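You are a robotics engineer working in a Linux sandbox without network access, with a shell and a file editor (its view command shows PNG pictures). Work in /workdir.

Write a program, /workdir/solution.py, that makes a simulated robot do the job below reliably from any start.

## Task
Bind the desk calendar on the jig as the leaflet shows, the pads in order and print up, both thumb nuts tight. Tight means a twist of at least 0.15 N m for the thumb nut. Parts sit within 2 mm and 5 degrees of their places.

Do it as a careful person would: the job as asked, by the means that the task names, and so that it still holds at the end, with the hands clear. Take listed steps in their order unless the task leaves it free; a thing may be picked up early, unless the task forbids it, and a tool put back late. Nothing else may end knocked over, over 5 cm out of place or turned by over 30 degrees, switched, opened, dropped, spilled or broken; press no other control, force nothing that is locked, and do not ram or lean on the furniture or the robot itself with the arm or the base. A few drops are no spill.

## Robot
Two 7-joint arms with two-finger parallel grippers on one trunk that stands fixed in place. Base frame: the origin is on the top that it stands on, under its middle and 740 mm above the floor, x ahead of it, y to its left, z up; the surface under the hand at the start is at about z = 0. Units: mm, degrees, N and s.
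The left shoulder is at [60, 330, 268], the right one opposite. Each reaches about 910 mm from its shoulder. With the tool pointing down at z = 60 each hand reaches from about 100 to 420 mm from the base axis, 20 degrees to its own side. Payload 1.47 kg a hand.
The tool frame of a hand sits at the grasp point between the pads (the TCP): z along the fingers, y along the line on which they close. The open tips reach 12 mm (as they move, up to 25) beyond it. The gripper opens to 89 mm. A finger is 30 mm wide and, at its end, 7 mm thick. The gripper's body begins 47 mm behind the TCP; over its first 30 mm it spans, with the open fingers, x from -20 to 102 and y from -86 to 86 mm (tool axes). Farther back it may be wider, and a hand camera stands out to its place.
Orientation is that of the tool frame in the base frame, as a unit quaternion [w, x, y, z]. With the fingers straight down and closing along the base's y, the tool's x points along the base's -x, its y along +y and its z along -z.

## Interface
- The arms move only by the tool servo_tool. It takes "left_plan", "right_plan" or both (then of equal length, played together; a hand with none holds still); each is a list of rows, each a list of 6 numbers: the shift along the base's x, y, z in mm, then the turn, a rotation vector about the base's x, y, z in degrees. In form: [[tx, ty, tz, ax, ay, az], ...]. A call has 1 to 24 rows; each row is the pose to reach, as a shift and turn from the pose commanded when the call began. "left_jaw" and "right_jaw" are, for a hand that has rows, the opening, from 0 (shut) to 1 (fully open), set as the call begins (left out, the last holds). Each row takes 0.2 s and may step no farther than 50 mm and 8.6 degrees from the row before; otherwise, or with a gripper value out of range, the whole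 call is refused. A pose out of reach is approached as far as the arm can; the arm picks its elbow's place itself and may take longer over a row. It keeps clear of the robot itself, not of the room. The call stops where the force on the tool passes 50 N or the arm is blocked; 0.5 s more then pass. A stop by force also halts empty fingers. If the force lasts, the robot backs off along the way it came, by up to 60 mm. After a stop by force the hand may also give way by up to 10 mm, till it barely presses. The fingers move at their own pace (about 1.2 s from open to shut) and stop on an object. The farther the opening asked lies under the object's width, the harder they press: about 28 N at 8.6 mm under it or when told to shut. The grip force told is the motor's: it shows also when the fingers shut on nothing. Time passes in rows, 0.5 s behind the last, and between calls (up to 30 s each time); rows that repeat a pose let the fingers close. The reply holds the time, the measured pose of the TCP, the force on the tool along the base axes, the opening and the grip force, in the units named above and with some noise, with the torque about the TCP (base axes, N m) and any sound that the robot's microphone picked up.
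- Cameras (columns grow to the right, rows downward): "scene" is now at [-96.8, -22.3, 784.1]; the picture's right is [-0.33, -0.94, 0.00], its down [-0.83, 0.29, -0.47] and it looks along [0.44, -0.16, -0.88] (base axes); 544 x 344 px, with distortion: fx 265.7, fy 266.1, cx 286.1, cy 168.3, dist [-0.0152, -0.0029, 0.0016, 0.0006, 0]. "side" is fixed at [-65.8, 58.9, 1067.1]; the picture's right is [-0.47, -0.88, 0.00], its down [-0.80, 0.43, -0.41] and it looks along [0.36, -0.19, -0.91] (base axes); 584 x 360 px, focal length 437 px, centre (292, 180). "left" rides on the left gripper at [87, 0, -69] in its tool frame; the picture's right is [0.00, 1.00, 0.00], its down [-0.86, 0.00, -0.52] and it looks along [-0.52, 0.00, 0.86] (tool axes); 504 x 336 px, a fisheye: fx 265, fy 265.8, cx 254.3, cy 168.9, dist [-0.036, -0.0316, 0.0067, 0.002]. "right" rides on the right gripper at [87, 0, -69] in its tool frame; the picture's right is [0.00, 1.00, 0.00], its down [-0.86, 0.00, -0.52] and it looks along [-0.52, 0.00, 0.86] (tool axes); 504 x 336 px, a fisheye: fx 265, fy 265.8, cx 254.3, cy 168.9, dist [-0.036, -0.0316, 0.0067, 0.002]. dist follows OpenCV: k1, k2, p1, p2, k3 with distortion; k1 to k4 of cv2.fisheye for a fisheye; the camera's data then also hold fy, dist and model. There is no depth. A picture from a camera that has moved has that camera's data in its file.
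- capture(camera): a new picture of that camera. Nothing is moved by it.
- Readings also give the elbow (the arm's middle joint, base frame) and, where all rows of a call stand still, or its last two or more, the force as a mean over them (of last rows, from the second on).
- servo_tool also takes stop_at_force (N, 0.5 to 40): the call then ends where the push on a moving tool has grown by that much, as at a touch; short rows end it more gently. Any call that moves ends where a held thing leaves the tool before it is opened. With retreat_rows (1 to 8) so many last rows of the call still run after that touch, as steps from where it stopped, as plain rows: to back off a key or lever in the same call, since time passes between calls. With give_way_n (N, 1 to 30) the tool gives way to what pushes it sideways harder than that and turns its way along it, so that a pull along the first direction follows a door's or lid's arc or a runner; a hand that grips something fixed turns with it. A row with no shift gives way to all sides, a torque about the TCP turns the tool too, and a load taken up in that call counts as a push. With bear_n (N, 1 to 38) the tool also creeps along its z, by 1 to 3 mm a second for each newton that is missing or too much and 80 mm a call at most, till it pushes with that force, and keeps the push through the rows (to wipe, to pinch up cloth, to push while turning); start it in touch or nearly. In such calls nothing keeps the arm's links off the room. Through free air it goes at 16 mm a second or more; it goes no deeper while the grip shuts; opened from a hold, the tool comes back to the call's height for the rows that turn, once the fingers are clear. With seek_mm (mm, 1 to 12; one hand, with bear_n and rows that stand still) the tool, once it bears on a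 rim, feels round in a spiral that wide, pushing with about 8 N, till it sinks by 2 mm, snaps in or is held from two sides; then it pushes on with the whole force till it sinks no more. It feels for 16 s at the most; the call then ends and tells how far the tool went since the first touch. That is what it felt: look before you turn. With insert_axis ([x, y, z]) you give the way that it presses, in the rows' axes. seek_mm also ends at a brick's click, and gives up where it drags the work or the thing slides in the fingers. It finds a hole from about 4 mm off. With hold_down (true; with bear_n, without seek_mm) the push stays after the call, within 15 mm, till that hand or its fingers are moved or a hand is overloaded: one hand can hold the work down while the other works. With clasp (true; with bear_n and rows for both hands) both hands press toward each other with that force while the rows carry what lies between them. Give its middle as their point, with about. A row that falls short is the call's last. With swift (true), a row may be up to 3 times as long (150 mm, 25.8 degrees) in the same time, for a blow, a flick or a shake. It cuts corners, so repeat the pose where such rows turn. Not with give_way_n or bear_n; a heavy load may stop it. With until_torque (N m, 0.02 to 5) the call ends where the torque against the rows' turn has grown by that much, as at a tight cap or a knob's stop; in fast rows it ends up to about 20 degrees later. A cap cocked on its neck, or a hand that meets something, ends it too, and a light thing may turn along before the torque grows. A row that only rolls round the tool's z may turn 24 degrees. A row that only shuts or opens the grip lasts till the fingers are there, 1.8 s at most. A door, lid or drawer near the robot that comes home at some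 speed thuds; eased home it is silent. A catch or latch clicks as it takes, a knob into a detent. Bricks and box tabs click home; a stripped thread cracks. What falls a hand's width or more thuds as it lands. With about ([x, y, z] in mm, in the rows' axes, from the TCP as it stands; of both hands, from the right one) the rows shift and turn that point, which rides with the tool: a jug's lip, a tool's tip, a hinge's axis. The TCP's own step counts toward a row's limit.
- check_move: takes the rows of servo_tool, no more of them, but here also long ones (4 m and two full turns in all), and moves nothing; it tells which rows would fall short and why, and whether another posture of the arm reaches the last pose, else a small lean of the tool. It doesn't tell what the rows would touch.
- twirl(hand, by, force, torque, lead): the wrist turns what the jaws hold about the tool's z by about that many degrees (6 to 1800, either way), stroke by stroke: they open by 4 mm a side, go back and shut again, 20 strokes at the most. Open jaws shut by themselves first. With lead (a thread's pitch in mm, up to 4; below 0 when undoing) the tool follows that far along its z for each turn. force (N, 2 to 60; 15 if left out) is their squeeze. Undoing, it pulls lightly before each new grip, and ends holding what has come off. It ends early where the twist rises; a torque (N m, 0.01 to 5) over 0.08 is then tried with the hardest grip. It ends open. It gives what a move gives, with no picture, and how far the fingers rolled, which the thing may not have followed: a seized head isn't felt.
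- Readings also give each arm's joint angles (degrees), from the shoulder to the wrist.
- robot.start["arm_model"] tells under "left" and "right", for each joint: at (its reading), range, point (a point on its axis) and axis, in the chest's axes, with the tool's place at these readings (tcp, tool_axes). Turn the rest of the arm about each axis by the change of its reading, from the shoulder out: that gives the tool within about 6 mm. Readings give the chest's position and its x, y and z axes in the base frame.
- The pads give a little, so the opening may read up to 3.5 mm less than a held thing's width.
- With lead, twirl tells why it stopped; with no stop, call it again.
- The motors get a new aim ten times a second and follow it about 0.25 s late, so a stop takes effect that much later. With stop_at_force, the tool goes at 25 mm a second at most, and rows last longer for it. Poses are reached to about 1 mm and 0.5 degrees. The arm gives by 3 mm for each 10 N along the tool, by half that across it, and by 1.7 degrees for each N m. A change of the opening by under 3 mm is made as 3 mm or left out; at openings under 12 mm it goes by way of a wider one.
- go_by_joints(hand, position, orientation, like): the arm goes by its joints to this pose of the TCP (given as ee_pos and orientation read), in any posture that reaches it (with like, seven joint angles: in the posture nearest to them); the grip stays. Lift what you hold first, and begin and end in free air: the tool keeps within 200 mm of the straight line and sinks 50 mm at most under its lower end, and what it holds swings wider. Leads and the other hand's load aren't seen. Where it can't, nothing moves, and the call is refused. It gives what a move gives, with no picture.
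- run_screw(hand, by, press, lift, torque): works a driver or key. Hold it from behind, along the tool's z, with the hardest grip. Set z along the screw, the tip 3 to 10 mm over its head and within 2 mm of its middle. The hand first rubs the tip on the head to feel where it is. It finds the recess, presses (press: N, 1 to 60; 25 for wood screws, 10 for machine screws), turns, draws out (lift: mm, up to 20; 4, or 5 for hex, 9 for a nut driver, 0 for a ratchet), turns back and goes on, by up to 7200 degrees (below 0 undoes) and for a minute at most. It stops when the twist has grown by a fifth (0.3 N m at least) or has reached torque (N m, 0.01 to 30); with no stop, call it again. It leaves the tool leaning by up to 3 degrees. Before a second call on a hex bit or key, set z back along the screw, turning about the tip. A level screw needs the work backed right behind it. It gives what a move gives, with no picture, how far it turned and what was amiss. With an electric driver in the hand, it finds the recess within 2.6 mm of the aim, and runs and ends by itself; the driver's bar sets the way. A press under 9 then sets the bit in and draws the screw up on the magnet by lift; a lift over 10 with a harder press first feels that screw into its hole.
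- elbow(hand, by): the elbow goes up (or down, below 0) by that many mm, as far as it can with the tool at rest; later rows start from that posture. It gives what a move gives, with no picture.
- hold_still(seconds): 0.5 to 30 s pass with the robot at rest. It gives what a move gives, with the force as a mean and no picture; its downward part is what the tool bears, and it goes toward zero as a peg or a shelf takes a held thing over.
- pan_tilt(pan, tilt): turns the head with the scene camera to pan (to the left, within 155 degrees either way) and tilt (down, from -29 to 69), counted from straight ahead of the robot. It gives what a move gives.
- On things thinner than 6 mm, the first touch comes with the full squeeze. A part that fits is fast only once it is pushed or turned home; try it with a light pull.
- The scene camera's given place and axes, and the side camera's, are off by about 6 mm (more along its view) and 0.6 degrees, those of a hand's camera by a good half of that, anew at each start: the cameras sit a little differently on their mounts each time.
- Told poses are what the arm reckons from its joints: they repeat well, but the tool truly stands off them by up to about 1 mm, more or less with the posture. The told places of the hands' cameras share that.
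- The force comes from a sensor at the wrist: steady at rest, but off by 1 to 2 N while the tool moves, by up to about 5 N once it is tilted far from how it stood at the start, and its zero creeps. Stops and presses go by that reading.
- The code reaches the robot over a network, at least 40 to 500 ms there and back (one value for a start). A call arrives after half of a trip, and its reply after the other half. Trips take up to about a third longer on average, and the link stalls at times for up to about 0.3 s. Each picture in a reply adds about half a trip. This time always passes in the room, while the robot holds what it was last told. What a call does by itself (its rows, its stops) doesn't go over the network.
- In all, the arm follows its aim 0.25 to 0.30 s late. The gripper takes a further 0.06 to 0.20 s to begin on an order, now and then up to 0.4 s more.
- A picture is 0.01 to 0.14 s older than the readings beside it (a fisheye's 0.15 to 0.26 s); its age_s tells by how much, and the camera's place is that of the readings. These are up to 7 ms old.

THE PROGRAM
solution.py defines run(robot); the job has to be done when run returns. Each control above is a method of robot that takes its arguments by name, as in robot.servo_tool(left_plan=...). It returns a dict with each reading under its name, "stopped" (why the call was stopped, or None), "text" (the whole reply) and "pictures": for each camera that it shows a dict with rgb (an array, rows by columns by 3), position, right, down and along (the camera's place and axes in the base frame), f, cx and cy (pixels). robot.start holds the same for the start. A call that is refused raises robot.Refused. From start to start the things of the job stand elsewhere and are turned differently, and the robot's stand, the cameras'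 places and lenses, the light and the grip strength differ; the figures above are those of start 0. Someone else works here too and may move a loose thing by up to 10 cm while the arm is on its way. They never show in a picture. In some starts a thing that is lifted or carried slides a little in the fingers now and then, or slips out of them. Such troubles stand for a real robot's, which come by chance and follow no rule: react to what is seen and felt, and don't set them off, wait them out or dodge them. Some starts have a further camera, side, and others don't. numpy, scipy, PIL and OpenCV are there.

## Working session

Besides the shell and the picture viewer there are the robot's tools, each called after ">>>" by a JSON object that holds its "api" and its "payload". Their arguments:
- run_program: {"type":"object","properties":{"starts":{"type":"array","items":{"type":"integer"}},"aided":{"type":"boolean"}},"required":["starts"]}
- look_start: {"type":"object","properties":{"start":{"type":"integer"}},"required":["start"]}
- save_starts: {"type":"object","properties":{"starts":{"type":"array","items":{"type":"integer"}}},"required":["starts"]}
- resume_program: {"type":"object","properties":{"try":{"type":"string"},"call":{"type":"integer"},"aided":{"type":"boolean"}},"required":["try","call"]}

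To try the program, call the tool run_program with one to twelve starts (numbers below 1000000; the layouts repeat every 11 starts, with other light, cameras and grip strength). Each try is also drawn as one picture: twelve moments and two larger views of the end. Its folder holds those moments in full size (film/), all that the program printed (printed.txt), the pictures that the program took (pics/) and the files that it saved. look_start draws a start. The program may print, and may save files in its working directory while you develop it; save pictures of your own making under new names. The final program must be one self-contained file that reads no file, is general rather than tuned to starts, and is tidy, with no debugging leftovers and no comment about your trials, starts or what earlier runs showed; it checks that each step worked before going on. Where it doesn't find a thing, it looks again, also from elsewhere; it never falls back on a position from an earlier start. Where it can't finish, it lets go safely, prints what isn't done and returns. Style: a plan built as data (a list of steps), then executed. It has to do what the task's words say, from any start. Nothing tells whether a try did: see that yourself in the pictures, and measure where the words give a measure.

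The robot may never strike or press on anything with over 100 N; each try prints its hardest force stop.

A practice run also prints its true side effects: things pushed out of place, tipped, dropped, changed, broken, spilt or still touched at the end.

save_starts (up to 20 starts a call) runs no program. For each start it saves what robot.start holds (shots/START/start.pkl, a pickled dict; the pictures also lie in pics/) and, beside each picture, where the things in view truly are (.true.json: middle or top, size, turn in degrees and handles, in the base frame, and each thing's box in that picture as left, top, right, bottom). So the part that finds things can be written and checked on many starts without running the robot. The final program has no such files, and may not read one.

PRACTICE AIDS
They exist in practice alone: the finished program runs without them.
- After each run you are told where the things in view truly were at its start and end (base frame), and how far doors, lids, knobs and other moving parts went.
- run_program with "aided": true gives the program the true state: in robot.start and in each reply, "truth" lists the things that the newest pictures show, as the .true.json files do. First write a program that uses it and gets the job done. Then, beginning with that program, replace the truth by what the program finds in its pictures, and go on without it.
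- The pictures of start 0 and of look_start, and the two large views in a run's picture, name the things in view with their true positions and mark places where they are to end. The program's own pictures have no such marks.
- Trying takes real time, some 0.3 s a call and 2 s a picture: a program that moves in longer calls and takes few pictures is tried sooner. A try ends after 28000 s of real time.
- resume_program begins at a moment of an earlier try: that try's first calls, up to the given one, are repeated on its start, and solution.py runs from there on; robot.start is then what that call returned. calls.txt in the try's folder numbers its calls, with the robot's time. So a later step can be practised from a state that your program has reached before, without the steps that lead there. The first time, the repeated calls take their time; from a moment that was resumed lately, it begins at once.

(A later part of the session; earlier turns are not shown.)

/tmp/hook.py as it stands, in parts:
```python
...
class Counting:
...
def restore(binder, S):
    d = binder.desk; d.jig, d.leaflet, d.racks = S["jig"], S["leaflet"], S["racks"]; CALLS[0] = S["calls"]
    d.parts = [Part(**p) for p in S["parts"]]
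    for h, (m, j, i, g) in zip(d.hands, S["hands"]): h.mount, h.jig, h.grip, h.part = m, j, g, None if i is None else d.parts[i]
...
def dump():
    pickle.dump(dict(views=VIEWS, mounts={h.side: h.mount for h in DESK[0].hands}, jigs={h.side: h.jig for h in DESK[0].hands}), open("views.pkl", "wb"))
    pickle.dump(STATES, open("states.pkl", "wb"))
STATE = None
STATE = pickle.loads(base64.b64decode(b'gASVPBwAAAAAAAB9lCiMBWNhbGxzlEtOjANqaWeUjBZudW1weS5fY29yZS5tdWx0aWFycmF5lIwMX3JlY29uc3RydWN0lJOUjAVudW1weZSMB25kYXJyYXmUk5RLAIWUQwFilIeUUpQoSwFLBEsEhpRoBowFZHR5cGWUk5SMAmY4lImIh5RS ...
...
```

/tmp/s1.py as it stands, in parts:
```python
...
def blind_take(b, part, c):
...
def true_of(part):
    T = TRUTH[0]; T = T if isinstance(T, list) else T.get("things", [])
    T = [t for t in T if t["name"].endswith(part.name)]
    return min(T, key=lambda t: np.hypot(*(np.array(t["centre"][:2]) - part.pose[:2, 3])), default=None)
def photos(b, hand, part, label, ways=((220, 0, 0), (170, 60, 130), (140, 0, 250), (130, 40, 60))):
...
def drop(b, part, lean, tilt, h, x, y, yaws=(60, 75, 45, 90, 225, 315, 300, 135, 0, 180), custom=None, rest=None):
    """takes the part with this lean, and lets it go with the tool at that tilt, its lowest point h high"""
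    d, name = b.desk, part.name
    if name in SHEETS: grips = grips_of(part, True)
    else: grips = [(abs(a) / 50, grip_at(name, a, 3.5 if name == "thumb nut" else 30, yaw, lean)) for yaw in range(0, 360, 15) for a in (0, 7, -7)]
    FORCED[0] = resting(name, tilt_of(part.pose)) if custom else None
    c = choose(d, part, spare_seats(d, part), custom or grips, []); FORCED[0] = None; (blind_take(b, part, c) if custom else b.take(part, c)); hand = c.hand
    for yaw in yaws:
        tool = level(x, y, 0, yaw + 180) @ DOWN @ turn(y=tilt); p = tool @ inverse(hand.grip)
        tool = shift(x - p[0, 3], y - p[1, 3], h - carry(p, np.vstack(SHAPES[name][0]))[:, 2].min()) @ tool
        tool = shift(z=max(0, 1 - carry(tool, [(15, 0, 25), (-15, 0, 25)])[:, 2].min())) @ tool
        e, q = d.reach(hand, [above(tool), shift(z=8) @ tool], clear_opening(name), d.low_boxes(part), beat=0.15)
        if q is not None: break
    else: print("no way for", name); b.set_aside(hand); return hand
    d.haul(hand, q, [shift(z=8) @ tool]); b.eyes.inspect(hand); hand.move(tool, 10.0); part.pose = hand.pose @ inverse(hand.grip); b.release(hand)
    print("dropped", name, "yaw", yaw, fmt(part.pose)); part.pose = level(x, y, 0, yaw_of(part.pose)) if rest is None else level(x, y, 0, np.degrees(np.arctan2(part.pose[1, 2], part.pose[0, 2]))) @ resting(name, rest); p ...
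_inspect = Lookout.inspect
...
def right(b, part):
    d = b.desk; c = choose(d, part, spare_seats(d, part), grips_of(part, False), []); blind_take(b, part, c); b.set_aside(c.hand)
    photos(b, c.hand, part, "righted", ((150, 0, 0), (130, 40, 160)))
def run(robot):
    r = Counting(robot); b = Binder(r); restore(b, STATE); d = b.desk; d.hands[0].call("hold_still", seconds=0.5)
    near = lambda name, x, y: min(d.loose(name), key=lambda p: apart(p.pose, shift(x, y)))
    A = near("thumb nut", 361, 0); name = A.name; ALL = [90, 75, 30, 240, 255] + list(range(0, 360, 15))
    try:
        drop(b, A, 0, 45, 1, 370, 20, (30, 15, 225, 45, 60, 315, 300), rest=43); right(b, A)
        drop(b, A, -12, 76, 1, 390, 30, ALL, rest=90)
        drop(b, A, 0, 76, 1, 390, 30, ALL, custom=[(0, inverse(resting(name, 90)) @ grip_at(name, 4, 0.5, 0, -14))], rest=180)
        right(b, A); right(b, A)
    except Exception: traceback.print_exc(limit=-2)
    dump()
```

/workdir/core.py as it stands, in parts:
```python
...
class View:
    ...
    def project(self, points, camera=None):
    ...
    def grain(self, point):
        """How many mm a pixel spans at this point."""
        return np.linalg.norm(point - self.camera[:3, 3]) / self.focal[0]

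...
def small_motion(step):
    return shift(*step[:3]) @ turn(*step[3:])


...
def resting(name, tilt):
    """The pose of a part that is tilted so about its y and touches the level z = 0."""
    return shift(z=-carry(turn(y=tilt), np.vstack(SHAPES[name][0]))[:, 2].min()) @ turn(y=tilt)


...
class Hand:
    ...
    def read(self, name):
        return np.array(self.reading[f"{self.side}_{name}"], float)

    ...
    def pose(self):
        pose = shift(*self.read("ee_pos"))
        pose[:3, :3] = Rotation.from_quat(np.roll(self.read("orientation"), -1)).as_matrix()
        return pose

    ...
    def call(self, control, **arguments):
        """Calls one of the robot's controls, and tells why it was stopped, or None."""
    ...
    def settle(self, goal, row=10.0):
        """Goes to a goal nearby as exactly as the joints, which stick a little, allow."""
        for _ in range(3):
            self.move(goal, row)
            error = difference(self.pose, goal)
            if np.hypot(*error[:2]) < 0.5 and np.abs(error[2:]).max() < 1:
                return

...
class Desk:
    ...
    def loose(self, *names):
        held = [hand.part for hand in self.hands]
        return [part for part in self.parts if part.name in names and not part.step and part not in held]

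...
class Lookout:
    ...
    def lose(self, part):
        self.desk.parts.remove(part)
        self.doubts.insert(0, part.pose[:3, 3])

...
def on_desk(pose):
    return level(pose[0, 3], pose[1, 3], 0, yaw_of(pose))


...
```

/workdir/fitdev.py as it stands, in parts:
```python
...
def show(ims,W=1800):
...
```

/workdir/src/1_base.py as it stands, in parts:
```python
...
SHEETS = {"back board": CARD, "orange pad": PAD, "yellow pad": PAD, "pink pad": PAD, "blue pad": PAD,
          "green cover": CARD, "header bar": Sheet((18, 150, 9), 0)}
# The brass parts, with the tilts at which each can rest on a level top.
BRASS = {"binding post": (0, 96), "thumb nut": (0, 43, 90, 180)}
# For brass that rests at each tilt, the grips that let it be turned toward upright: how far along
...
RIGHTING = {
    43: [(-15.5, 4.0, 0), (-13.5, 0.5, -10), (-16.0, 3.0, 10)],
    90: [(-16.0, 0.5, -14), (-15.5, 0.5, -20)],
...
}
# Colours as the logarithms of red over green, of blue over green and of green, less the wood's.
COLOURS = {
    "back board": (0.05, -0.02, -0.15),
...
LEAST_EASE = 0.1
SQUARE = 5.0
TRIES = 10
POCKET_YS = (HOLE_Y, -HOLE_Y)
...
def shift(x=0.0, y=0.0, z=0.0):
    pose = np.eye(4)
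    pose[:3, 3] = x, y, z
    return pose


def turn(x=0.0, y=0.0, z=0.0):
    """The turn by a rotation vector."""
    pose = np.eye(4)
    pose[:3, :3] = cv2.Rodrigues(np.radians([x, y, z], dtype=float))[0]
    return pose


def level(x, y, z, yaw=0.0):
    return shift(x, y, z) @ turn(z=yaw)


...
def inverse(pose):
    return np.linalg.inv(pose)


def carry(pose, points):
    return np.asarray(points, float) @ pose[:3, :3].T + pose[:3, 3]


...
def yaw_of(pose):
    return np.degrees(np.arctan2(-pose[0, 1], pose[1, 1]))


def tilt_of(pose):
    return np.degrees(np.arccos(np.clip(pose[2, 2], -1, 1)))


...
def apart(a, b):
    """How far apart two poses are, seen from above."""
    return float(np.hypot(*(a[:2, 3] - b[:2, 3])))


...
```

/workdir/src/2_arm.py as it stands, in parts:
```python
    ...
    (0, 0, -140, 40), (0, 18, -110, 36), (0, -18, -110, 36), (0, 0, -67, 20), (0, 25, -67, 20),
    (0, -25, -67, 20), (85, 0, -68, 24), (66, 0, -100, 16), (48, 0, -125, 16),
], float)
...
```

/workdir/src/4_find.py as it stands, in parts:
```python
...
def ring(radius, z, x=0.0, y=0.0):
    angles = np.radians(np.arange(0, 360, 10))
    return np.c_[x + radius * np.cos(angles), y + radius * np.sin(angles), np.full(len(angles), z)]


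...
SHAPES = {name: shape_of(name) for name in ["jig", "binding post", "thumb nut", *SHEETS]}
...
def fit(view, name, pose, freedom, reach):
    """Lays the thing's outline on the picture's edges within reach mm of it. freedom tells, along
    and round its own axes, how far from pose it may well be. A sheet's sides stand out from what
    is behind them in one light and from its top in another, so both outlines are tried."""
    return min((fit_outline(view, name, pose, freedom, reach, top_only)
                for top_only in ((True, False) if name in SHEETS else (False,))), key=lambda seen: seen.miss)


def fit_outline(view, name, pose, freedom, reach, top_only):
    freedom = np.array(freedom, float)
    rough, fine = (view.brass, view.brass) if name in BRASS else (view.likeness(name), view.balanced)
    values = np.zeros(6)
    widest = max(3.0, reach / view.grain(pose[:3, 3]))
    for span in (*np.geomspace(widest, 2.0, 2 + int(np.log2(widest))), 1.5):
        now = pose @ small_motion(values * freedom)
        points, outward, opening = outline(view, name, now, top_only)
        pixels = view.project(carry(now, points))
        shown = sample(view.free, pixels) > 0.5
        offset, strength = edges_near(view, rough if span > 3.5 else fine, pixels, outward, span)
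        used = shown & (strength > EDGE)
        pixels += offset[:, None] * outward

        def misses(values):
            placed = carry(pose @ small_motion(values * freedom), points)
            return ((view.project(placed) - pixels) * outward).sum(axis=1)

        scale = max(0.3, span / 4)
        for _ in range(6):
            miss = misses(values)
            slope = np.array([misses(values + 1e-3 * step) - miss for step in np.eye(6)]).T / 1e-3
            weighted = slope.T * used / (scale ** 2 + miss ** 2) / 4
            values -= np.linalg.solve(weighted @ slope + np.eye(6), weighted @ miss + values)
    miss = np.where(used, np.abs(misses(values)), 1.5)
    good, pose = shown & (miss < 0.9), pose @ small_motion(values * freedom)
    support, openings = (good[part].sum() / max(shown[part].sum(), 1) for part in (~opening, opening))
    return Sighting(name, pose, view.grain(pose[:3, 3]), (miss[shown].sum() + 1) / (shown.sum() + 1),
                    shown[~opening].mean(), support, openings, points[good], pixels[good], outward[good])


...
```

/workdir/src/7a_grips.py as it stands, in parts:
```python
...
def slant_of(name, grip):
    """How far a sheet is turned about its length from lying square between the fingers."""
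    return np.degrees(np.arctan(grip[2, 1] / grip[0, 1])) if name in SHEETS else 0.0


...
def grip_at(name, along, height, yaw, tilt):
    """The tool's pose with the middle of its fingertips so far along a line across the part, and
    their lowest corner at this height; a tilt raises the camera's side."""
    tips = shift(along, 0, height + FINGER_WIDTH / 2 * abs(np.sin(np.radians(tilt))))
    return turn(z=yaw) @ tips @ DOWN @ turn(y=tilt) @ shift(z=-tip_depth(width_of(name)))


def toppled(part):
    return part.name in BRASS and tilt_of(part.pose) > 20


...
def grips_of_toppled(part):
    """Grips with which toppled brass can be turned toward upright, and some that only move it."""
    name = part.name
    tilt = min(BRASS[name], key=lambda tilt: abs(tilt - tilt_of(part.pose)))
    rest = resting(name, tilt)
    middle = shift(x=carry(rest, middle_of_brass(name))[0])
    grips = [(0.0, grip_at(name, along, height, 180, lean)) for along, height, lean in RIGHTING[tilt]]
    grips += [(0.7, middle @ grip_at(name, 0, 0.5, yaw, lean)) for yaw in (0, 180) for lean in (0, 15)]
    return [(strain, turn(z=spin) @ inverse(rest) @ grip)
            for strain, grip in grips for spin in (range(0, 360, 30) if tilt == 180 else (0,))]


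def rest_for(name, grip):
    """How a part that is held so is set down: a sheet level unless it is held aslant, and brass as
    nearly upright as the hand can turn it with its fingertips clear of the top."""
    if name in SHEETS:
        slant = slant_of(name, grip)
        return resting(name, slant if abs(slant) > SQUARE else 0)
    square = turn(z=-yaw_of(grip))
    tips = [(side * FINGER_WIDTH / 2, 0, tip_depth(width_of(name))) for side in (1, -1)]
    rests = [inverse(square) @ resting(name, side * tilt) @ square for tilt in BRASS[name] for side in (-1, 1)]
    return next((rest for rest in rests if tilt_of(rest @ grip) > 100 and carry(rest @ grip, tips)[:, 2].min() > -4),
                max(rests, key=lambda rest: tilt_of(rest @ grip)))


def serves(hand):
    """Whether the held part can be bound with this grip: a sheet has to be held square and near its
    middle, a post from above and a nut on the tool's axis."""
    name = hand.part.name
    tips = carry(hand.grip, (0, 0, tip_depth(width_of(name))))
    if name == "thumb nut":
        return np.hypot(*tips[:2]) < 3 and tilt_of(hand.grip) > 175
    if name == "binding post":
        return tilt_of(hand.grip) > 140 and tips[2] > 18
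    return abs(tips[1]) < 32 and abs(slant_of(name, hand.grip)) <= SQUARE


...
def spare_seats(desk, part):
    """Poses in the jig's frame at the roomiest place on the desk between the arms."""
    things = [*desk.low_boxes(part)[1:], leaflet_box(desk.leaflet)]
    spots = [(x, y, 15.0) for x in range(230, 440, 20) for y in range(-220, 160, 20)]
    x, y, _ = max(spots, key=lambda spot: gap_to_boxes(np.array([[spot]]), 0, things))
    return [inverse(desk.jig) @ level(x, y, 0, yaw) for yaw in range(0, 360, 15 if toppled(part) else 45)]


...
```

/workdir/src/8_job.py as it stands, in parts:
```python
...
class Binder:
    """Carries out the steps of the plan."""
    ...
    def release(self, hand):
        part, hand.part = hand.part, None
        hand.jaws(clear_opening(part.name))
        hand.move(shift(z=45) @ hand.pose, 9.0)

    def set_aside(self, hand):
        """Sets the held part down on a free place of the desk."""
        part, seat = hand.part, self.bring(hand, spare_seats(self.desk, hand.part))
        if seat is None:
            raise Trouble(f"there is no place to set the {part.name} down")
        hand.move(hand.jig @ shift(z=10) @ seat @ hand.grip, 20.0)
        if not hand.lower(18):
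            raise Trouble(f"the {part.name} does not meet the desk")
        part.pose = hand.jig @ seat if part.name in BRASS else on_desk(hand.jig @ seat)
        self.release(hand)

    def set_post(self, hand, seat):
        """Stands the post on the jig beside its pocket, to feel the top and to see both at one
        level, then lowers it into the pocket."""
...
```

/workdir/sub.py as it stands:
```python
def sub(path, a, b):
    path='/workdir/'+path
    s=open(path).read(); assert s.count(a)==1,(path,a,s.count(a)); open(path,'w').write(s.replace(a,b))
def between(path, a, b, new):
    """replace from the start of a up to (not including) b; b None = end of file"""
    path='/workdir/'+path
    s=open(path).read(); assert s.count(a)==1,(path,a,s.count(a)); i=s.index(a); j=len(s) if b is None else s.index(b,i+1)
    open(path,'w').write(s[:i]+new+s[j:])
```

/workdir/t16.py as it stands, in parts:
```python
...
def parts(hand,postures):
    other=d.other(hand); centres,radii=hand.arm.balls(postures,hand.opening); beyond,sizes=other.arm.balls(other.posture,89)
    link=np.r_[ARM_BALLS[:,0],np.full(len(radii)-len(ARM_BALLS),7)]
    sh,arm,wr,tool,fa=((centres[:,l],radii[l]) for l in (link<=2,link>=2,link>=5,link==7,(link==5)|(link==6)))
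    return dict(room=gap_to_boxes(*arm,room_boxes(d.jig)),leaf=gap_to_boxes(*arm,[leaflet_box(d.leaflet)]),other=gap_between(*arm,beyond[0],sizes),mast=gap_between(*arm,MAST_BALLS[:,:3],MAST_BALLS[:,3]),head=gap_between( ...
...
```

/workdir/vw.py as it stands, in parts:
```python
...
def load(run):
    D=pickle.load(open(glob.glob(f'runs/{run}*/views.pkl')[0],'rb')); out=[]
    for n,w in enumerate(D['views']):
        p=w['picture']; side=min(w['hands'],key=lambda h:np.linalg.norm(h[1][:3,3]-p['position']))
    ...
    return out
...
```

```bash
cd /workdir && cat > /tmp/e4.py <<'E'
from sub import *
between('src/1_base.py','    43: [(-15.5','}\n# Colours','''    43: [(-15.5, 4.0, 0)],
    90: [(-15.5, 1.5, -10), (-16.5, 5.0, 0), (-15.0, 0.5, -20)],
    96: [(-21.5, -0.5, -25), (-21.5, -0.5, -20), (-21.0, -0.5, -30)],
    180: [(0.5, 0.0, -14), (0.5, 0.0, -20)],
''')
sub('src/1_base.py','SQUARE = 5.0\n','SQUARE, MOST_LEAN = 5.0, 62.0\n')
sub('src/2_arm.py','(0, -25, -67, 20), (85, 0, -68, 24),','(0, -25, -67, 20), (-34, 0, -98, 26), (85, 0, -68, 24),')
between('src/7a_grips.py','def rest_for(','def serves(','''def rest_for(name, grip):
    """How a part that is held so is set down: a sheet level unless it is held aslant, and brass as
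    nearly upright as the hand can lean over the desk."""
    if name in SHEETS:
        slant = slant_of(name, grip)
        return resting(name, slant if abs(slant) > SQUARE else 0)
    square = turn(z=-yaw_of(grip))
    ahead, _, up = (square @ grip)[:3, 2]
    lean = np.degrees(np.arctan2(-ahead, -up))
    return inverse(square) @ resting(name, -lean if lean < -40 else min(0, MOST_LEAN - lean)) @ square


''')
sub('src/7a_grips.py','range(0, 360, 15 if toppled(part) else 45)','range(0, 360, 30)')
sub('src/8_job.py','''        part.pose = hand.jig @ seat if part.name in BRASS else on_desk(hand.jig @ seat)
        self.release(hand)
''','''        part.pose = hand.jig @ seat
        if tilt_of(seat) > SQUARE:
            self.eyes.lose(part)
        self.release(hand)
''')
E
python3 /tmp/e4.py; python3 - <<'E'
s=open('/workdir/dev_drop.py').read()
s=s.replace('''blind_take(b, part, c); b.set_aside(c.hand)
    photos(b, c.hand, part, "righted", ((150, 0, 0), (130, 40, 160)))''','''blind_take(b, part, c); b.set_aside(c.hand)
    if part not in d.parts: d.parts.append(part)
    photos(b, c.hand, part, "righted", ((150, 0, 0), (130, 40, 160))); settle(part)''')
s=s.replace('; photos(b, hand, part, name); mark','; photos(b, hand, part, name); settle(part); mark')
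s+='''def settle(part):
    t = true_of(part)
    if part.name in BRASS:
        tilt = min(BRASS[part.name], key=lambda a: abs(a - t["tilt"])); pose = turn(z=np.degrees(np.arctan2(part.pose[1, 2], part.pose[0, 2]))) @ resting(part.name, tilt)
        mid = carry(pose, (0, 0, 7)); part.pose = shift(t["centre"][0] - mid[0] - 0.5, t["centre"][1] - mid[1] - 0.5) @ pose
'''
open('/workdir/dev_drop.py','w').write(s)
open('/tmp/s1.py','w').write(s+'''def run(robot):
    r = Counting(robot); b = Binder(r); restore(b, STATE); d = b.desk; d.hands[0].call("hold_still", seconds=0.5)
    near = lambda name, x, y: min(d.loose(name), key=lambda p: apart(p.pose, shift(x, y)))
    A = near("thumb nut", 361, 0); name = A.name; ALL = [60, 45, 75, 90, 30, 240, 225, 255] + list(range(0, 360, 15))
    try:
        drop(b, A, -20, 62, 1, 380, 30, ALL, rest=90)
        if 60 < tilt_of(A.pose) < 120: drop(b, A, 0, 62, 1, 380, 30, ALL, custom=[(0, inverse(resting(name, 90)) @ grip_at(name, 4, 0.5, 0, -14))], rest=180)
        for _ in range(3):
            if toppled(A): right(b, A)
        if not toppled(A): drop(b, A, 0, 50, 0.2, 370, 20, ALL, rest=43)
    except Exception: traceback.print_exc(limit=-2)
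    dump()
''')
E
./dev.sh /tmp/s1.py 018_start114 0
```

```text
runs/018_start114 ('bind', 'binding post', 0) call 78
```

>>> {"api": "resume_program", "payload": {"try": "018_start114", "call": 78, "aided": true}}

```text
start 114: the program ran to its end; ended at 430 s after 153 calls; force stops 0; side effects: none; picture: runs/023_start114/film.png
truly, at the start (base frame, mm): back board middle [298.0, -391.0, 19.0], turned -94.0 degrees; orange pad middle [347.0, 245.0, 20.0], turned -91.0 degrees; yellow pad middle [391.0, -397.0, 20.0], turned -94.0 degrees; pink pad middle [533.0, 240.0, 20.0], turned -91.0 degrees; blue pad middle [205.0, -385.0, 20.0], turned -94.0 degrees; green cover middle [440.0, 243.0, 19.0], turned -91.0 degrees; walnut header bar middle [181.0, -8.0, 5.0], turned 124.0 degrees; binding post middle [543.0, -396.0, 25.0], turned -10.0 degrees; binding post middle [175.0, -166.0, 25.0], turned 111.0 degrees; thumb nut middle [361.0, -1.0, 7.0], turned -62.0 degrees; thumb nut middle [240.0, -261.0, 7.0], turned -103.0 degrees; leaflet middle [595.0, -114.0, 133.0], turned -91.0 degrees; pad board middle [298.0, -391.0, 9.0], turned -94.0 degrees; pocket notebook middle [597.0, -580.0, 6.0], turned -86.0 degrees; pad board middle [440.0, 243.0, 9.0], turned -91.0 degrees; scented candle middle [610.0, 267.0, 600.0], turned -80.0 degrees
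truly, at the end (base frame, mm): back board middle [298.0, -391.0, 19.0], turned -94.0 degrees; orange pad middle [347.0, 245.0, 20.0], turned -91.0 degrees; yellow pad middle [391.0, -397.0, 20.0], turned -94.0 degrees; pink pad middle [533.0, 240.0, 20.0], turned -91.0 degrees; blue pad middle [205.0, -385.0, 20.0], turned -94.0 degrees; green cover middle [440.0, 243.0, 19.0], turned -91.0 degrees; walnut header bar middle [181.0, -8.0, 5.0], turned 124.0 degrees; binding post middle [543.0, -396.0, 25.0], turned -10.0 degrees; binding post middle [175.0, -166.0, 25.0], turned 111.0 degrees; thumb nut middle [370.0, 23.0, 7.0], turned 171.0 degrees; thumb nut middle [240.0, -261.0, 7.0], turned -103.0 degrees; leaflet middle [595.0, -114.0, 133.0], turned -91.0 degrees; pad board middle [298.0, -391.0, 9.0], turned -94.0 degrees; pad board middle [440.0, 243.0, 9.0], turned -91.0 degrees; pocket notebook middle [597.0, -580.0, 6.0], turned -86.0 degrees
dropped thumb nut yaw 45 (380.1 30.0 14.1 | -59.6 72.4 164.1)
solution.py:1825: UserWarning: Gimbal lock detected. Setting third angle to zero since it is not possible to uniquely determine all angles.
  print("dropped", name, "yaw", yaw, fmt(part.pose)); part.pose = level(x, y, 0, yaw_of(part.pose)) if rest is None else level(x, y, 0, np.degrees(np.arctan2(part.pose[1, 2], part.pose[0, 2]))) @ resting(name, rest); photos(b, hand, part, name); settle(part); mark(b, "dropped " + name); return hand
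thumb nut views 4 7 mine (380.0 30.0 11.4 | 135.1 90.0 0.0) truth {'centre': [373.0, 26.0, 11.0], 'size': [23.0, 23.0, 14.0], 'yaw': 137.0, 'tilt': 83, 'foot_top_z': [-5.0, 27.0]}
solution.py:1816: UserWarning: Gimbal lock detected. Setting third angle to zero since it is not possible to uniquely determine all angles.
  c = choose(d, part, spare_seats(d, part), custom or grips, []); FORCED[0] = None; (blind_take(b, part, c) if custom else b.take(part, c)); hand = c.hand
  closed 22.4 [-0.6  0.1  0.5]
dropped thumb nut yaw 60 (380.9 30.2 21.1 | 179.6 13.6 59.9)
thumb nut views 12 15 mine (380.0 30.0 14.0 | 180.0 0.0 61.7) truth {'centre': [375.0, 23.0, 7.0], 'size': [23.0, 23.0, 14.0], 'yaw': 126.0, 'tilt': 180, 'foot_top_z': [0.0, 14.0]}
  closed 21.3 [-0.5  0.1  0.3]
righted views 20 21 mine (370.2 20.0 14.4 | 179.9 76.0 -90.1) truth {'centre': [368.0, 25.0, 11.0], 'size': [23.0, 23.0, 14.0], 'yaw': -2.0, 'tilt': 90, 'foot_top_z': [-3.0, 25.0]}
solution.py:1832: UserWarning: Gimbal lock detected. Setting third angle to zero since it is not possible to uniquely determine all angles.
  d = b.desk; c = choose(d, part, spare_seats(d, part), grips_of(part, False), []); blind_take(b, part, c); b.set_aside(c.hand)
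  closed 21.9 [-0.1 -0.5  0.8]
righted views 26 27 mine (370.2 20.0 2.3 | -0.0 27.6 90.0) truth {'centre': [369.0, 20.0, 7.0], 'size': [23.0, 23.0, 14.0], 'yaw': 16.0, 'tilt': 0, 'foot_top_z': [0.0, 14.0]}
dropped thumb nut yaw 60 (369.5 20.0 10.4 | 0.1 49.9 -119.6)
thumb nut views 32 35 mine (370.0 20.0 3.4 | 0.0 43.0 -119.7) truth {'centre': [370.0, 23.0, 7.0], 'size': [23.0, 23.0, 14.0], 'yaw': 171.0, 'tilt': 0, 'foot_top_z': [0.0, 14.0]}
```

```bash
cd /workdir && cat > t20.py <<'E'
from vw import *
V=load('023'); D=pickle.load(open(glob.glob('runs/023*/views.pkl')[0],'rb'))
ims=[]
for n in (4,5,6,7,8,9, 12,13,14,15,16,17, 20,21,22, 26,27,28,29, 32,33,34,35,30):
    v=V[n]; T=D['views'][n]['truth']; t=min([t for t in T if 'nut' in t['name']],key=lambda t:abs(t['centre'][1]-20))
    c=v.project(np.array([t['centre']],float))[0]; g=v.grain(np.array(t['centre'])); r=int(24/g)
    im=cv2.getRectSubPix(v.rgb,(2*r,2*r),tuple(map(float,c))); im=cv2.resize(im,(200,200),interpolation=cv2.INTER_CUBIC)
    e=v.camera[:3,3]-t['centre']; cv2.putText(im,'%d t%d g%.1f e%.0f'%(n,t['tilt'],g,np.degrees(np.arctan2(e[2],np.hypot(*e[:2])))),(3,16),0,.5,(255,255,255),1); ims.append(im)
show(ims,1200)
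E
python3 t20.py
```

```text
(no output)
```

View /tmp/m.png

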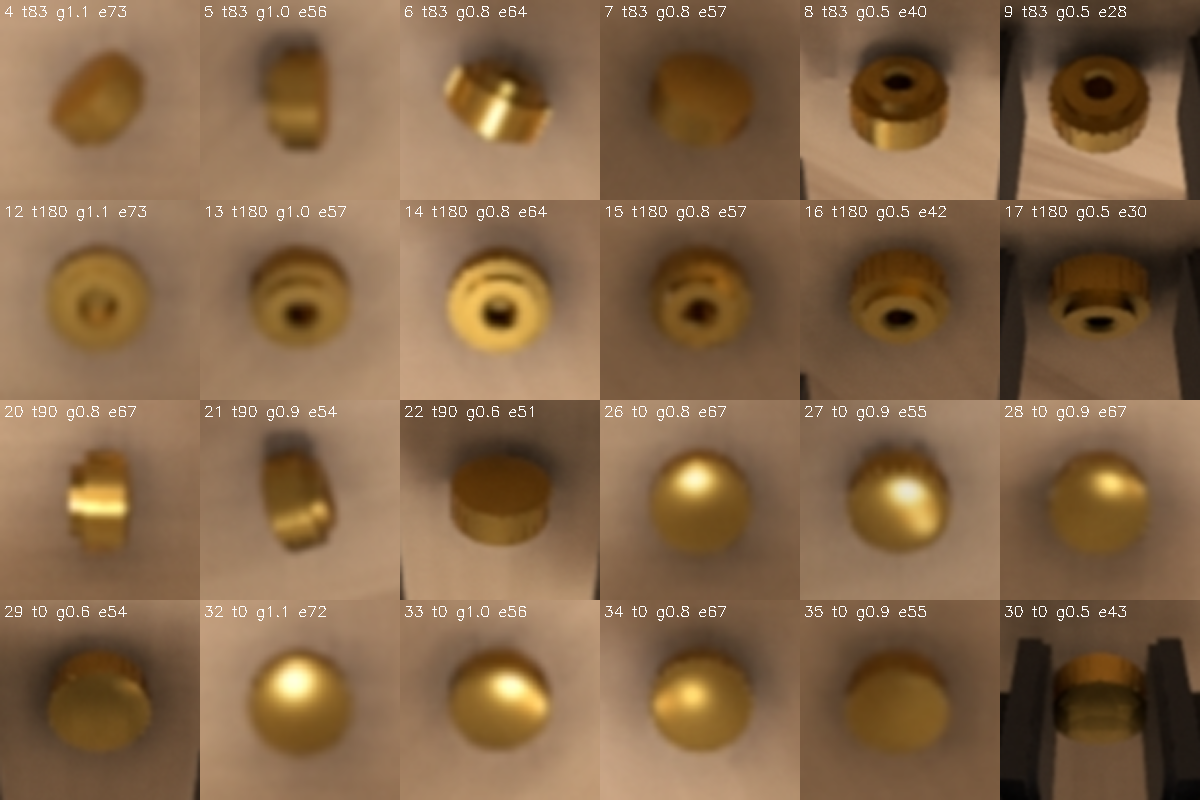

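```bash
cd /workdir && cat > /tmp/e5.py <<'E'
from sub import *
sub('src/1_base.py','"thumb nut": (0, 43, 90, 180)','"thumb nut": (0, 90, 180)')
sub('src/1_base.py','    43: [(-15.5, 4.0, 0)],\n','')
# freedom along level axes
sub('src/4_find.py','''    values = np.zeros(6)
    widest =''','''    frame, values = level(*pose[:3, 3], yaw_of(pose)), np.zeros(6)
    own = inverse(frame) @ pose

    def moved(values):
        return frame @ small_motion(values * freedom) @ own

    widest =''')
sub('src/4_find.py','now = pose @ small_motion(values * freedom)','now = moved(values)')
sub('src/4_find.py','''            placed = carry(pose @ small_motion(values * freedom), points)
            return ((view.project(placed) - pixels) * outward).sum(axis=1)''','''            return ((view.project(carry(moved(values), points)) - pixels) * outward).sum(axis=1)''')
sub('src/4_find.py','good, pose = shown & (miss < 0.9), pose @ small_motion(values * freedom)','good, pose = shown & (miss < 0.9), moved(values)')
sub('src/4_find.py','''freedom tells, along
    and round its own axes, how far''','''freedom tells, across,
    along and up and round these, how far''')
E
python3 /tmp/e5.py; ./build.sh final; cat > t21.py <<'E'
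from vw import *
V=load('023'); D=pickle.load(open(glob.glob('runs/023*/views.pkl')[0],'rb'))
cases=[(n,83,135.1-90+180) for n in (5,6,7,8,9)]+[(n,180,0) for n in (13,14,15,16,17)]+[(n,90,90) for n in (20,21,22)]+[(n,0,0) for n in (26,27,28,29,30,33,34,35)]
def pose_of(n,tilt,yaw):
    T=D['views'][n]['truth']; t=min([t for t in T if 'nut' in t['name']],key=lambda t:abs(t['centre'][1]-20))
    p=turn(z=yaw)@turn(y=tilt); return shift(*np.array(t['centre'])-carry(p,(0,0,7)))@p
def shape(R,r,h,H=14): core.SHAPES['thumb nut']=([np.vstack([ring(r,z) for z in (0,h)]),np.vstack([ring(R,z) for z in (h,H)])],[])
shape(11.4,7,4)
P={}
for n,tilt,yaw in cases:
    s=min((fit(V[n],'thumb nut',pose_of(n,tilt,y),(3,3,1,0,0,10),2.0) for y in ((0,) if tilt in(0,180) else range(0,360,45))),key=lambda s:s.miss); P[n]=s.pose
    print(n,tilt,'%.2f'%s.miss,round(yaw_of(s.pose)),(s.pose-pose_of(n,tilt,yaw_of(s.pose)))[:3,3].round(1),end=' | ')
print()
for R in (11.2,11.4,11.6):
  for r,h in ((5,6),(7,3),(7,4),(7,5),(8,3),(8,4),(6,4)):
    shape(R,r,h); m=[fit(V[n],'thumb nut',P[n],(3,3,1,0,0,10),1.5).miss for n,_,_ in cases]; print(R,r,h,'%.3f'%np.mean(m),end=' | ')
  print()
E
python3 t21.py
```

```text
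5 83 0.33 -138 [ 0.8  0.5 -0.1] | 6 83 0.54 -138 [ 0.2  0.  -0.3] | 7 83 0.34 45 [-1.4 -1.1  0. ] | 8 83 0.32 -135 [-0.3  0.  -1.2] | 9 83 0.35 -135 [-0.3  0.  -0.4] | 13 180 0.29 -4 [-0.7  0.5 -0.1] | 14 180 0.29 -3 [-0.5 -1.  -0.1] | 15 180 0.25 4 [ 0.3  0.6 -0.1] | 16 180 0.27 -1 [ 0.9  1.3 -0.3] | 17 180 0.42 -3 [0.9 1.6 0. ] | 20 90 0.51 88 [ 0.2 -0.7 -0. ] | 21 90 0.53 85 [ 0.1 -0.9 -0.1] | 22 90 0.34 88 [ 0.1 -2.4 -0.9] | 26 0 0.29 -4 [-0.1  0.2 -0.2] | 27 0 0.24 6 [ 0.7  0.1 -0.2] | 28 0 0.19 5 [-0.  -0.1 -0.2] | 29 0 0.40 3 [ 0.2 -0.2 -0.8] | 30 0 0.29 11 [-0.  -0.7 -0.9] | 33 0 0.24 -7 [ 0.7 -0.8 -0.2] | 34 0 0.25 4 [ 0.6  0.6 -0.2] | 35 0 0.25 5 [ 0.4 -0.7 -0.2] | 
11.2 5 6 0.395 | 11.2 7 3 0.385 | 11.2 7 4 0.324 | 11.2 7 5 0.326 | 11.2 8 3 0.390 | 11.2 8 4 0.343 | 11.2 6 4 0.327 | 
11.4 5 6 0.353 | 11.4 7 3 0.388 | 11.4 7 4 0.320 | 11.4 7 5 0.305 | 11.4 8 3 0.392 | 11.4 8 4 0.339 | 11.4 6 4 0.324 | 
11.6 5 6 0.337 | 11.6 7 3 0.401 | 11.6 7 4 0.330 | 11.6 7 5 0.306 | 11.6 8 3 0.406 | 11.6 8 4 0.341 | 11.6 6 4 0.338 | 
```

```bash
cd /workdir && wc -l src/*.py && cat build.sh dev.sh && cat src/1_base.py
```

```text
  159 src/1_base.py
  170 src/2_arm.py
  112 src/3_view.py
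  327 src/4_find.py
  184 src/5_hand.py
  180 src/6_space.py
  174 src/7a_grips.py
  211 src/7b_look.py
  175 src/8_job.py
   12 src/9_run.py
 1704 total
#!/bin/bash
cd /workdir
cat src/[1-9]*.py > core.py
if [ "$1" = final ]; then cp core.py solution.py; else cat core.py ${1:-dev.py} > solution.py; fi
python3 -c "import ast;ast.parse(open('/workdir/solution.py').read())"
#!/bin/bash
# dev.sh HOOK [RUN STATE]: builds solution.py with the hook, from a saved state if given
cd /workdir
cat devcommon.py > /tmp/hook.py
if [ -n "$2" ]; then python3 - "$2" "$3" >> /tmp/hook.py <<'P'
import pickle,sys,base64,glob
d=glob.glob('runs/'+sys.argv[1]+'*')[0]; label,S=pickle.load(open(d+'/states.pkl','rb'))[int(sys.argv[2])]
print('STATE = pickle.loads(base64.b64decode(%r))'%base64.b64encode(pickle.dumps(S))); print(d,label,'call',S['calls'],file=sys.stderr)
P
fi
cat $1 >> /tmp/hook.py; ./build.sh /tmp/hook.py
"""Binds the desk calendar on the jig, as its leaflet shows.

Both hand cameras are calibrated on the jig, the desk is searched for the parts, and the
steps of PLAN are then carried out one by one. Units are mm, degrees, N and N m. A pose is a
4 x 4 matrix; a part's own frame lies in the middle of its underside.
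"""
import copy
import itertools
from dataclasses import dataclass

import cv2
import numpy as np
from scipy.optimize import least_squares
from scipy.spatial.transform import Rotation

# The leaflet's steps: the part, and for posts and nuts the pocket of the jig that it goes to.
PLAN = [
    ("binding post", 0),
    ("binding post", 1),
    ("back board", None),
    ("orange pad", None),
    ("yellow pad", None),
    ("pink pad", None),
    ("blue pad", None),
    ("green cover", None),
    ("header bar", None),
    ("thumb nut", 0),
    ("thumb nut", 1),
]


@dataclass(frozen=True)
class Sheet:
    """A flat part with two holes. Its y runs along it, its x toward the holes."""
    size: tuple
    hole_x: float


CARD, PAD = Sheet((56, 150, 3), 18), Sheet((56, 150, 6), 18)
SHEETS = {"back board": CARD, "orange pad": PAD, "yellow pad": PAD, "pink pad": PAD, "blue pad": PAD,
          "green cover": CARD, "header bar": Sheet((18, 150, 9), 0)}
# The brass parts, with the tilts at which each can rest on a level top.
BRASS = {"binding post": (0, 96), "thumb nut": (0, 90, 180)}
# For brass that rests at each tilt, the grips that let it be turned toward upright: how far along
# the part the fingertips lie, how high, and how the tool leans.
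RIGHTING = {
    90: [(-15.5, 1.5, -10), (-16.5, 5.0, 0), (-15.0, 0.5, -20)],
    96: [(-21.5, -0.5, -25), (-21.5, -0.5, -20), (-21.0, -0.5, -30)],
    180: [(0.5, 0.0, -14), (0.5, 0.0, -20)],
}
# Colours as the logarithms of red over green, of blue over green and of green, less the wood's.
COLOURS = {
    "back board": (0.05, -0.02, -0.15),
    "orange pad": (0.15, -0.11, -0.03),
    "yellow pad": (-0.1, -0.18, 0.22),
    "pink pad": (0.02, 0.27, 0.12),
    "blue pad": (-0.37, 0.47, -0.1),
    "green cover": (-0.53, 0.02, -0.35),
    "header bar": (0.09, 0.06, -0.68),
    "jig": (-0.1, 0.15, 0.2),
    "leaflet": (-0.22, 0.25, 0.35),
}
HOLE_Y, HOLE_RADIUS = 45.0, 3.6
JIG_SIZE = (52.0, 170.0, 30.0)
POCKET_X, POCKET_SIDE, POCKET_DEPTH = 14.0, 15.0, 4.0
POST_LENGTH, POST_RADIUS, POST_HEAD, POST_HEAD_HEIGHT = 50.0, 3.0, 14.0, 3.0
NUT_RADIUS, NUT_HEIGHT, COLLAR_RADIUS, COLLAR_HEIGHT = 11.4, 14.0, 5.0, 6.0
RAIL_HEIGHT = 17.0
LEAFLET_WIDTH, LEAFLET_HEIGHT, LEAFLET_LEAN = 420.0, 306.0, 30.0
FULL_OPENING, FINGER_WIDTH = 89.0, 30.0
TCP_IN_CAMERA, CAMERA_IN_TOOL = (0.0, 38.2, 104.4), (87.0, 0.0, -69.0)
TIGHTENING_TORQUE, THREAD_PITCH = 0.25, 1.0
TRAVEL_HEIGHT = 150.0
LEAST_EASE = 0.1
SQUARE, MOST_LEAN = 5.0, 62.0
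TRIES = 10
POCKET_YS = (HOLE_Y, -HOLE_Y)
POST_TOP = JIG_SIZE[2] - POCKET_DEPTH + POST_LENGTH
SYMMETRY = {"binding post": 90.0, "thumb nut": 1e-6, "header bar": 180.0}
EDGE = 0.05
WOOD = (0.25, -0.29)
COLOUR_SPREAD = (0.09, 0.11, 0.5)


class Trouble(Exception):
    """Something that was tried did not work; it may be tried again."""


class Refusal(Trouble):
    """The robot would not carry out a call."""


# ---------------------------------------------------------------- poses

def shift(x=0.0, y=0.0, z=0.0):
    pose = np.eye(4)
    pose[:3, 3] = x, y, z
    return pose


def turn(x=0.0, y=0.0, z=0.0):
    """The turn by a rotation vector."""
    pose = np.eye(4)
    pose[:3, :3] = cv2.Rodrigues(np.radians([x, y, z], dtype=float))[0]
    return pose


def level(x, y, z, yaw=0.0):
    return shift(x, y, z) @ turn(z=yaw)


def at_height(pose, z):
    return shift(z=z - pose[2, 3]) @ pose


def inverse(pose):
    return np.linalg.inv(pose)


def carry(pose, points):
    return np.asarray(points, float) @ pose[:3, :3].T + pose[:3, 3]


def difference(start, goal):
    """The shift and the rotation vector, along the base axes, that lead from start to goal."""
    rotation = Rotation.from_matrix(goal[:3, :3] @ start[:3, :3].T)
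    return np.r_[goal[:3, 3] - start[:3, 3], rotation.as_rotvec(degrees=True)]


def nudged(pose, step):
    """The pose after a step as difference gives it."""
    moved = turn(*step[3:]) @ pose
    moved[:3, 3] = pose[:3, 3] + step[:3]
    return moved


def yaw_of(pose):
    return np.degrees(np.arctan2(-pose[0, 1], pose[1, 1]))


def tilt_of(pose):
    return np.degrees(np.arccos(np.clip(pose[2, 2], -1, 1)))


def wrapped(angle, period=360.0):
    return (angle + period / 2) % period - period / 2


def apart(a, b):
    """How far apart two poses are, seen from above."""
    return float(np.hypot(*(a[:2, 3] - b[:2, 3])))


def unit(vectors):
    return vectors / (np.linalg.norm(vectors, axis=-1, keepdims=True) + 1e-9)


DOWN = turn(y=180)
```

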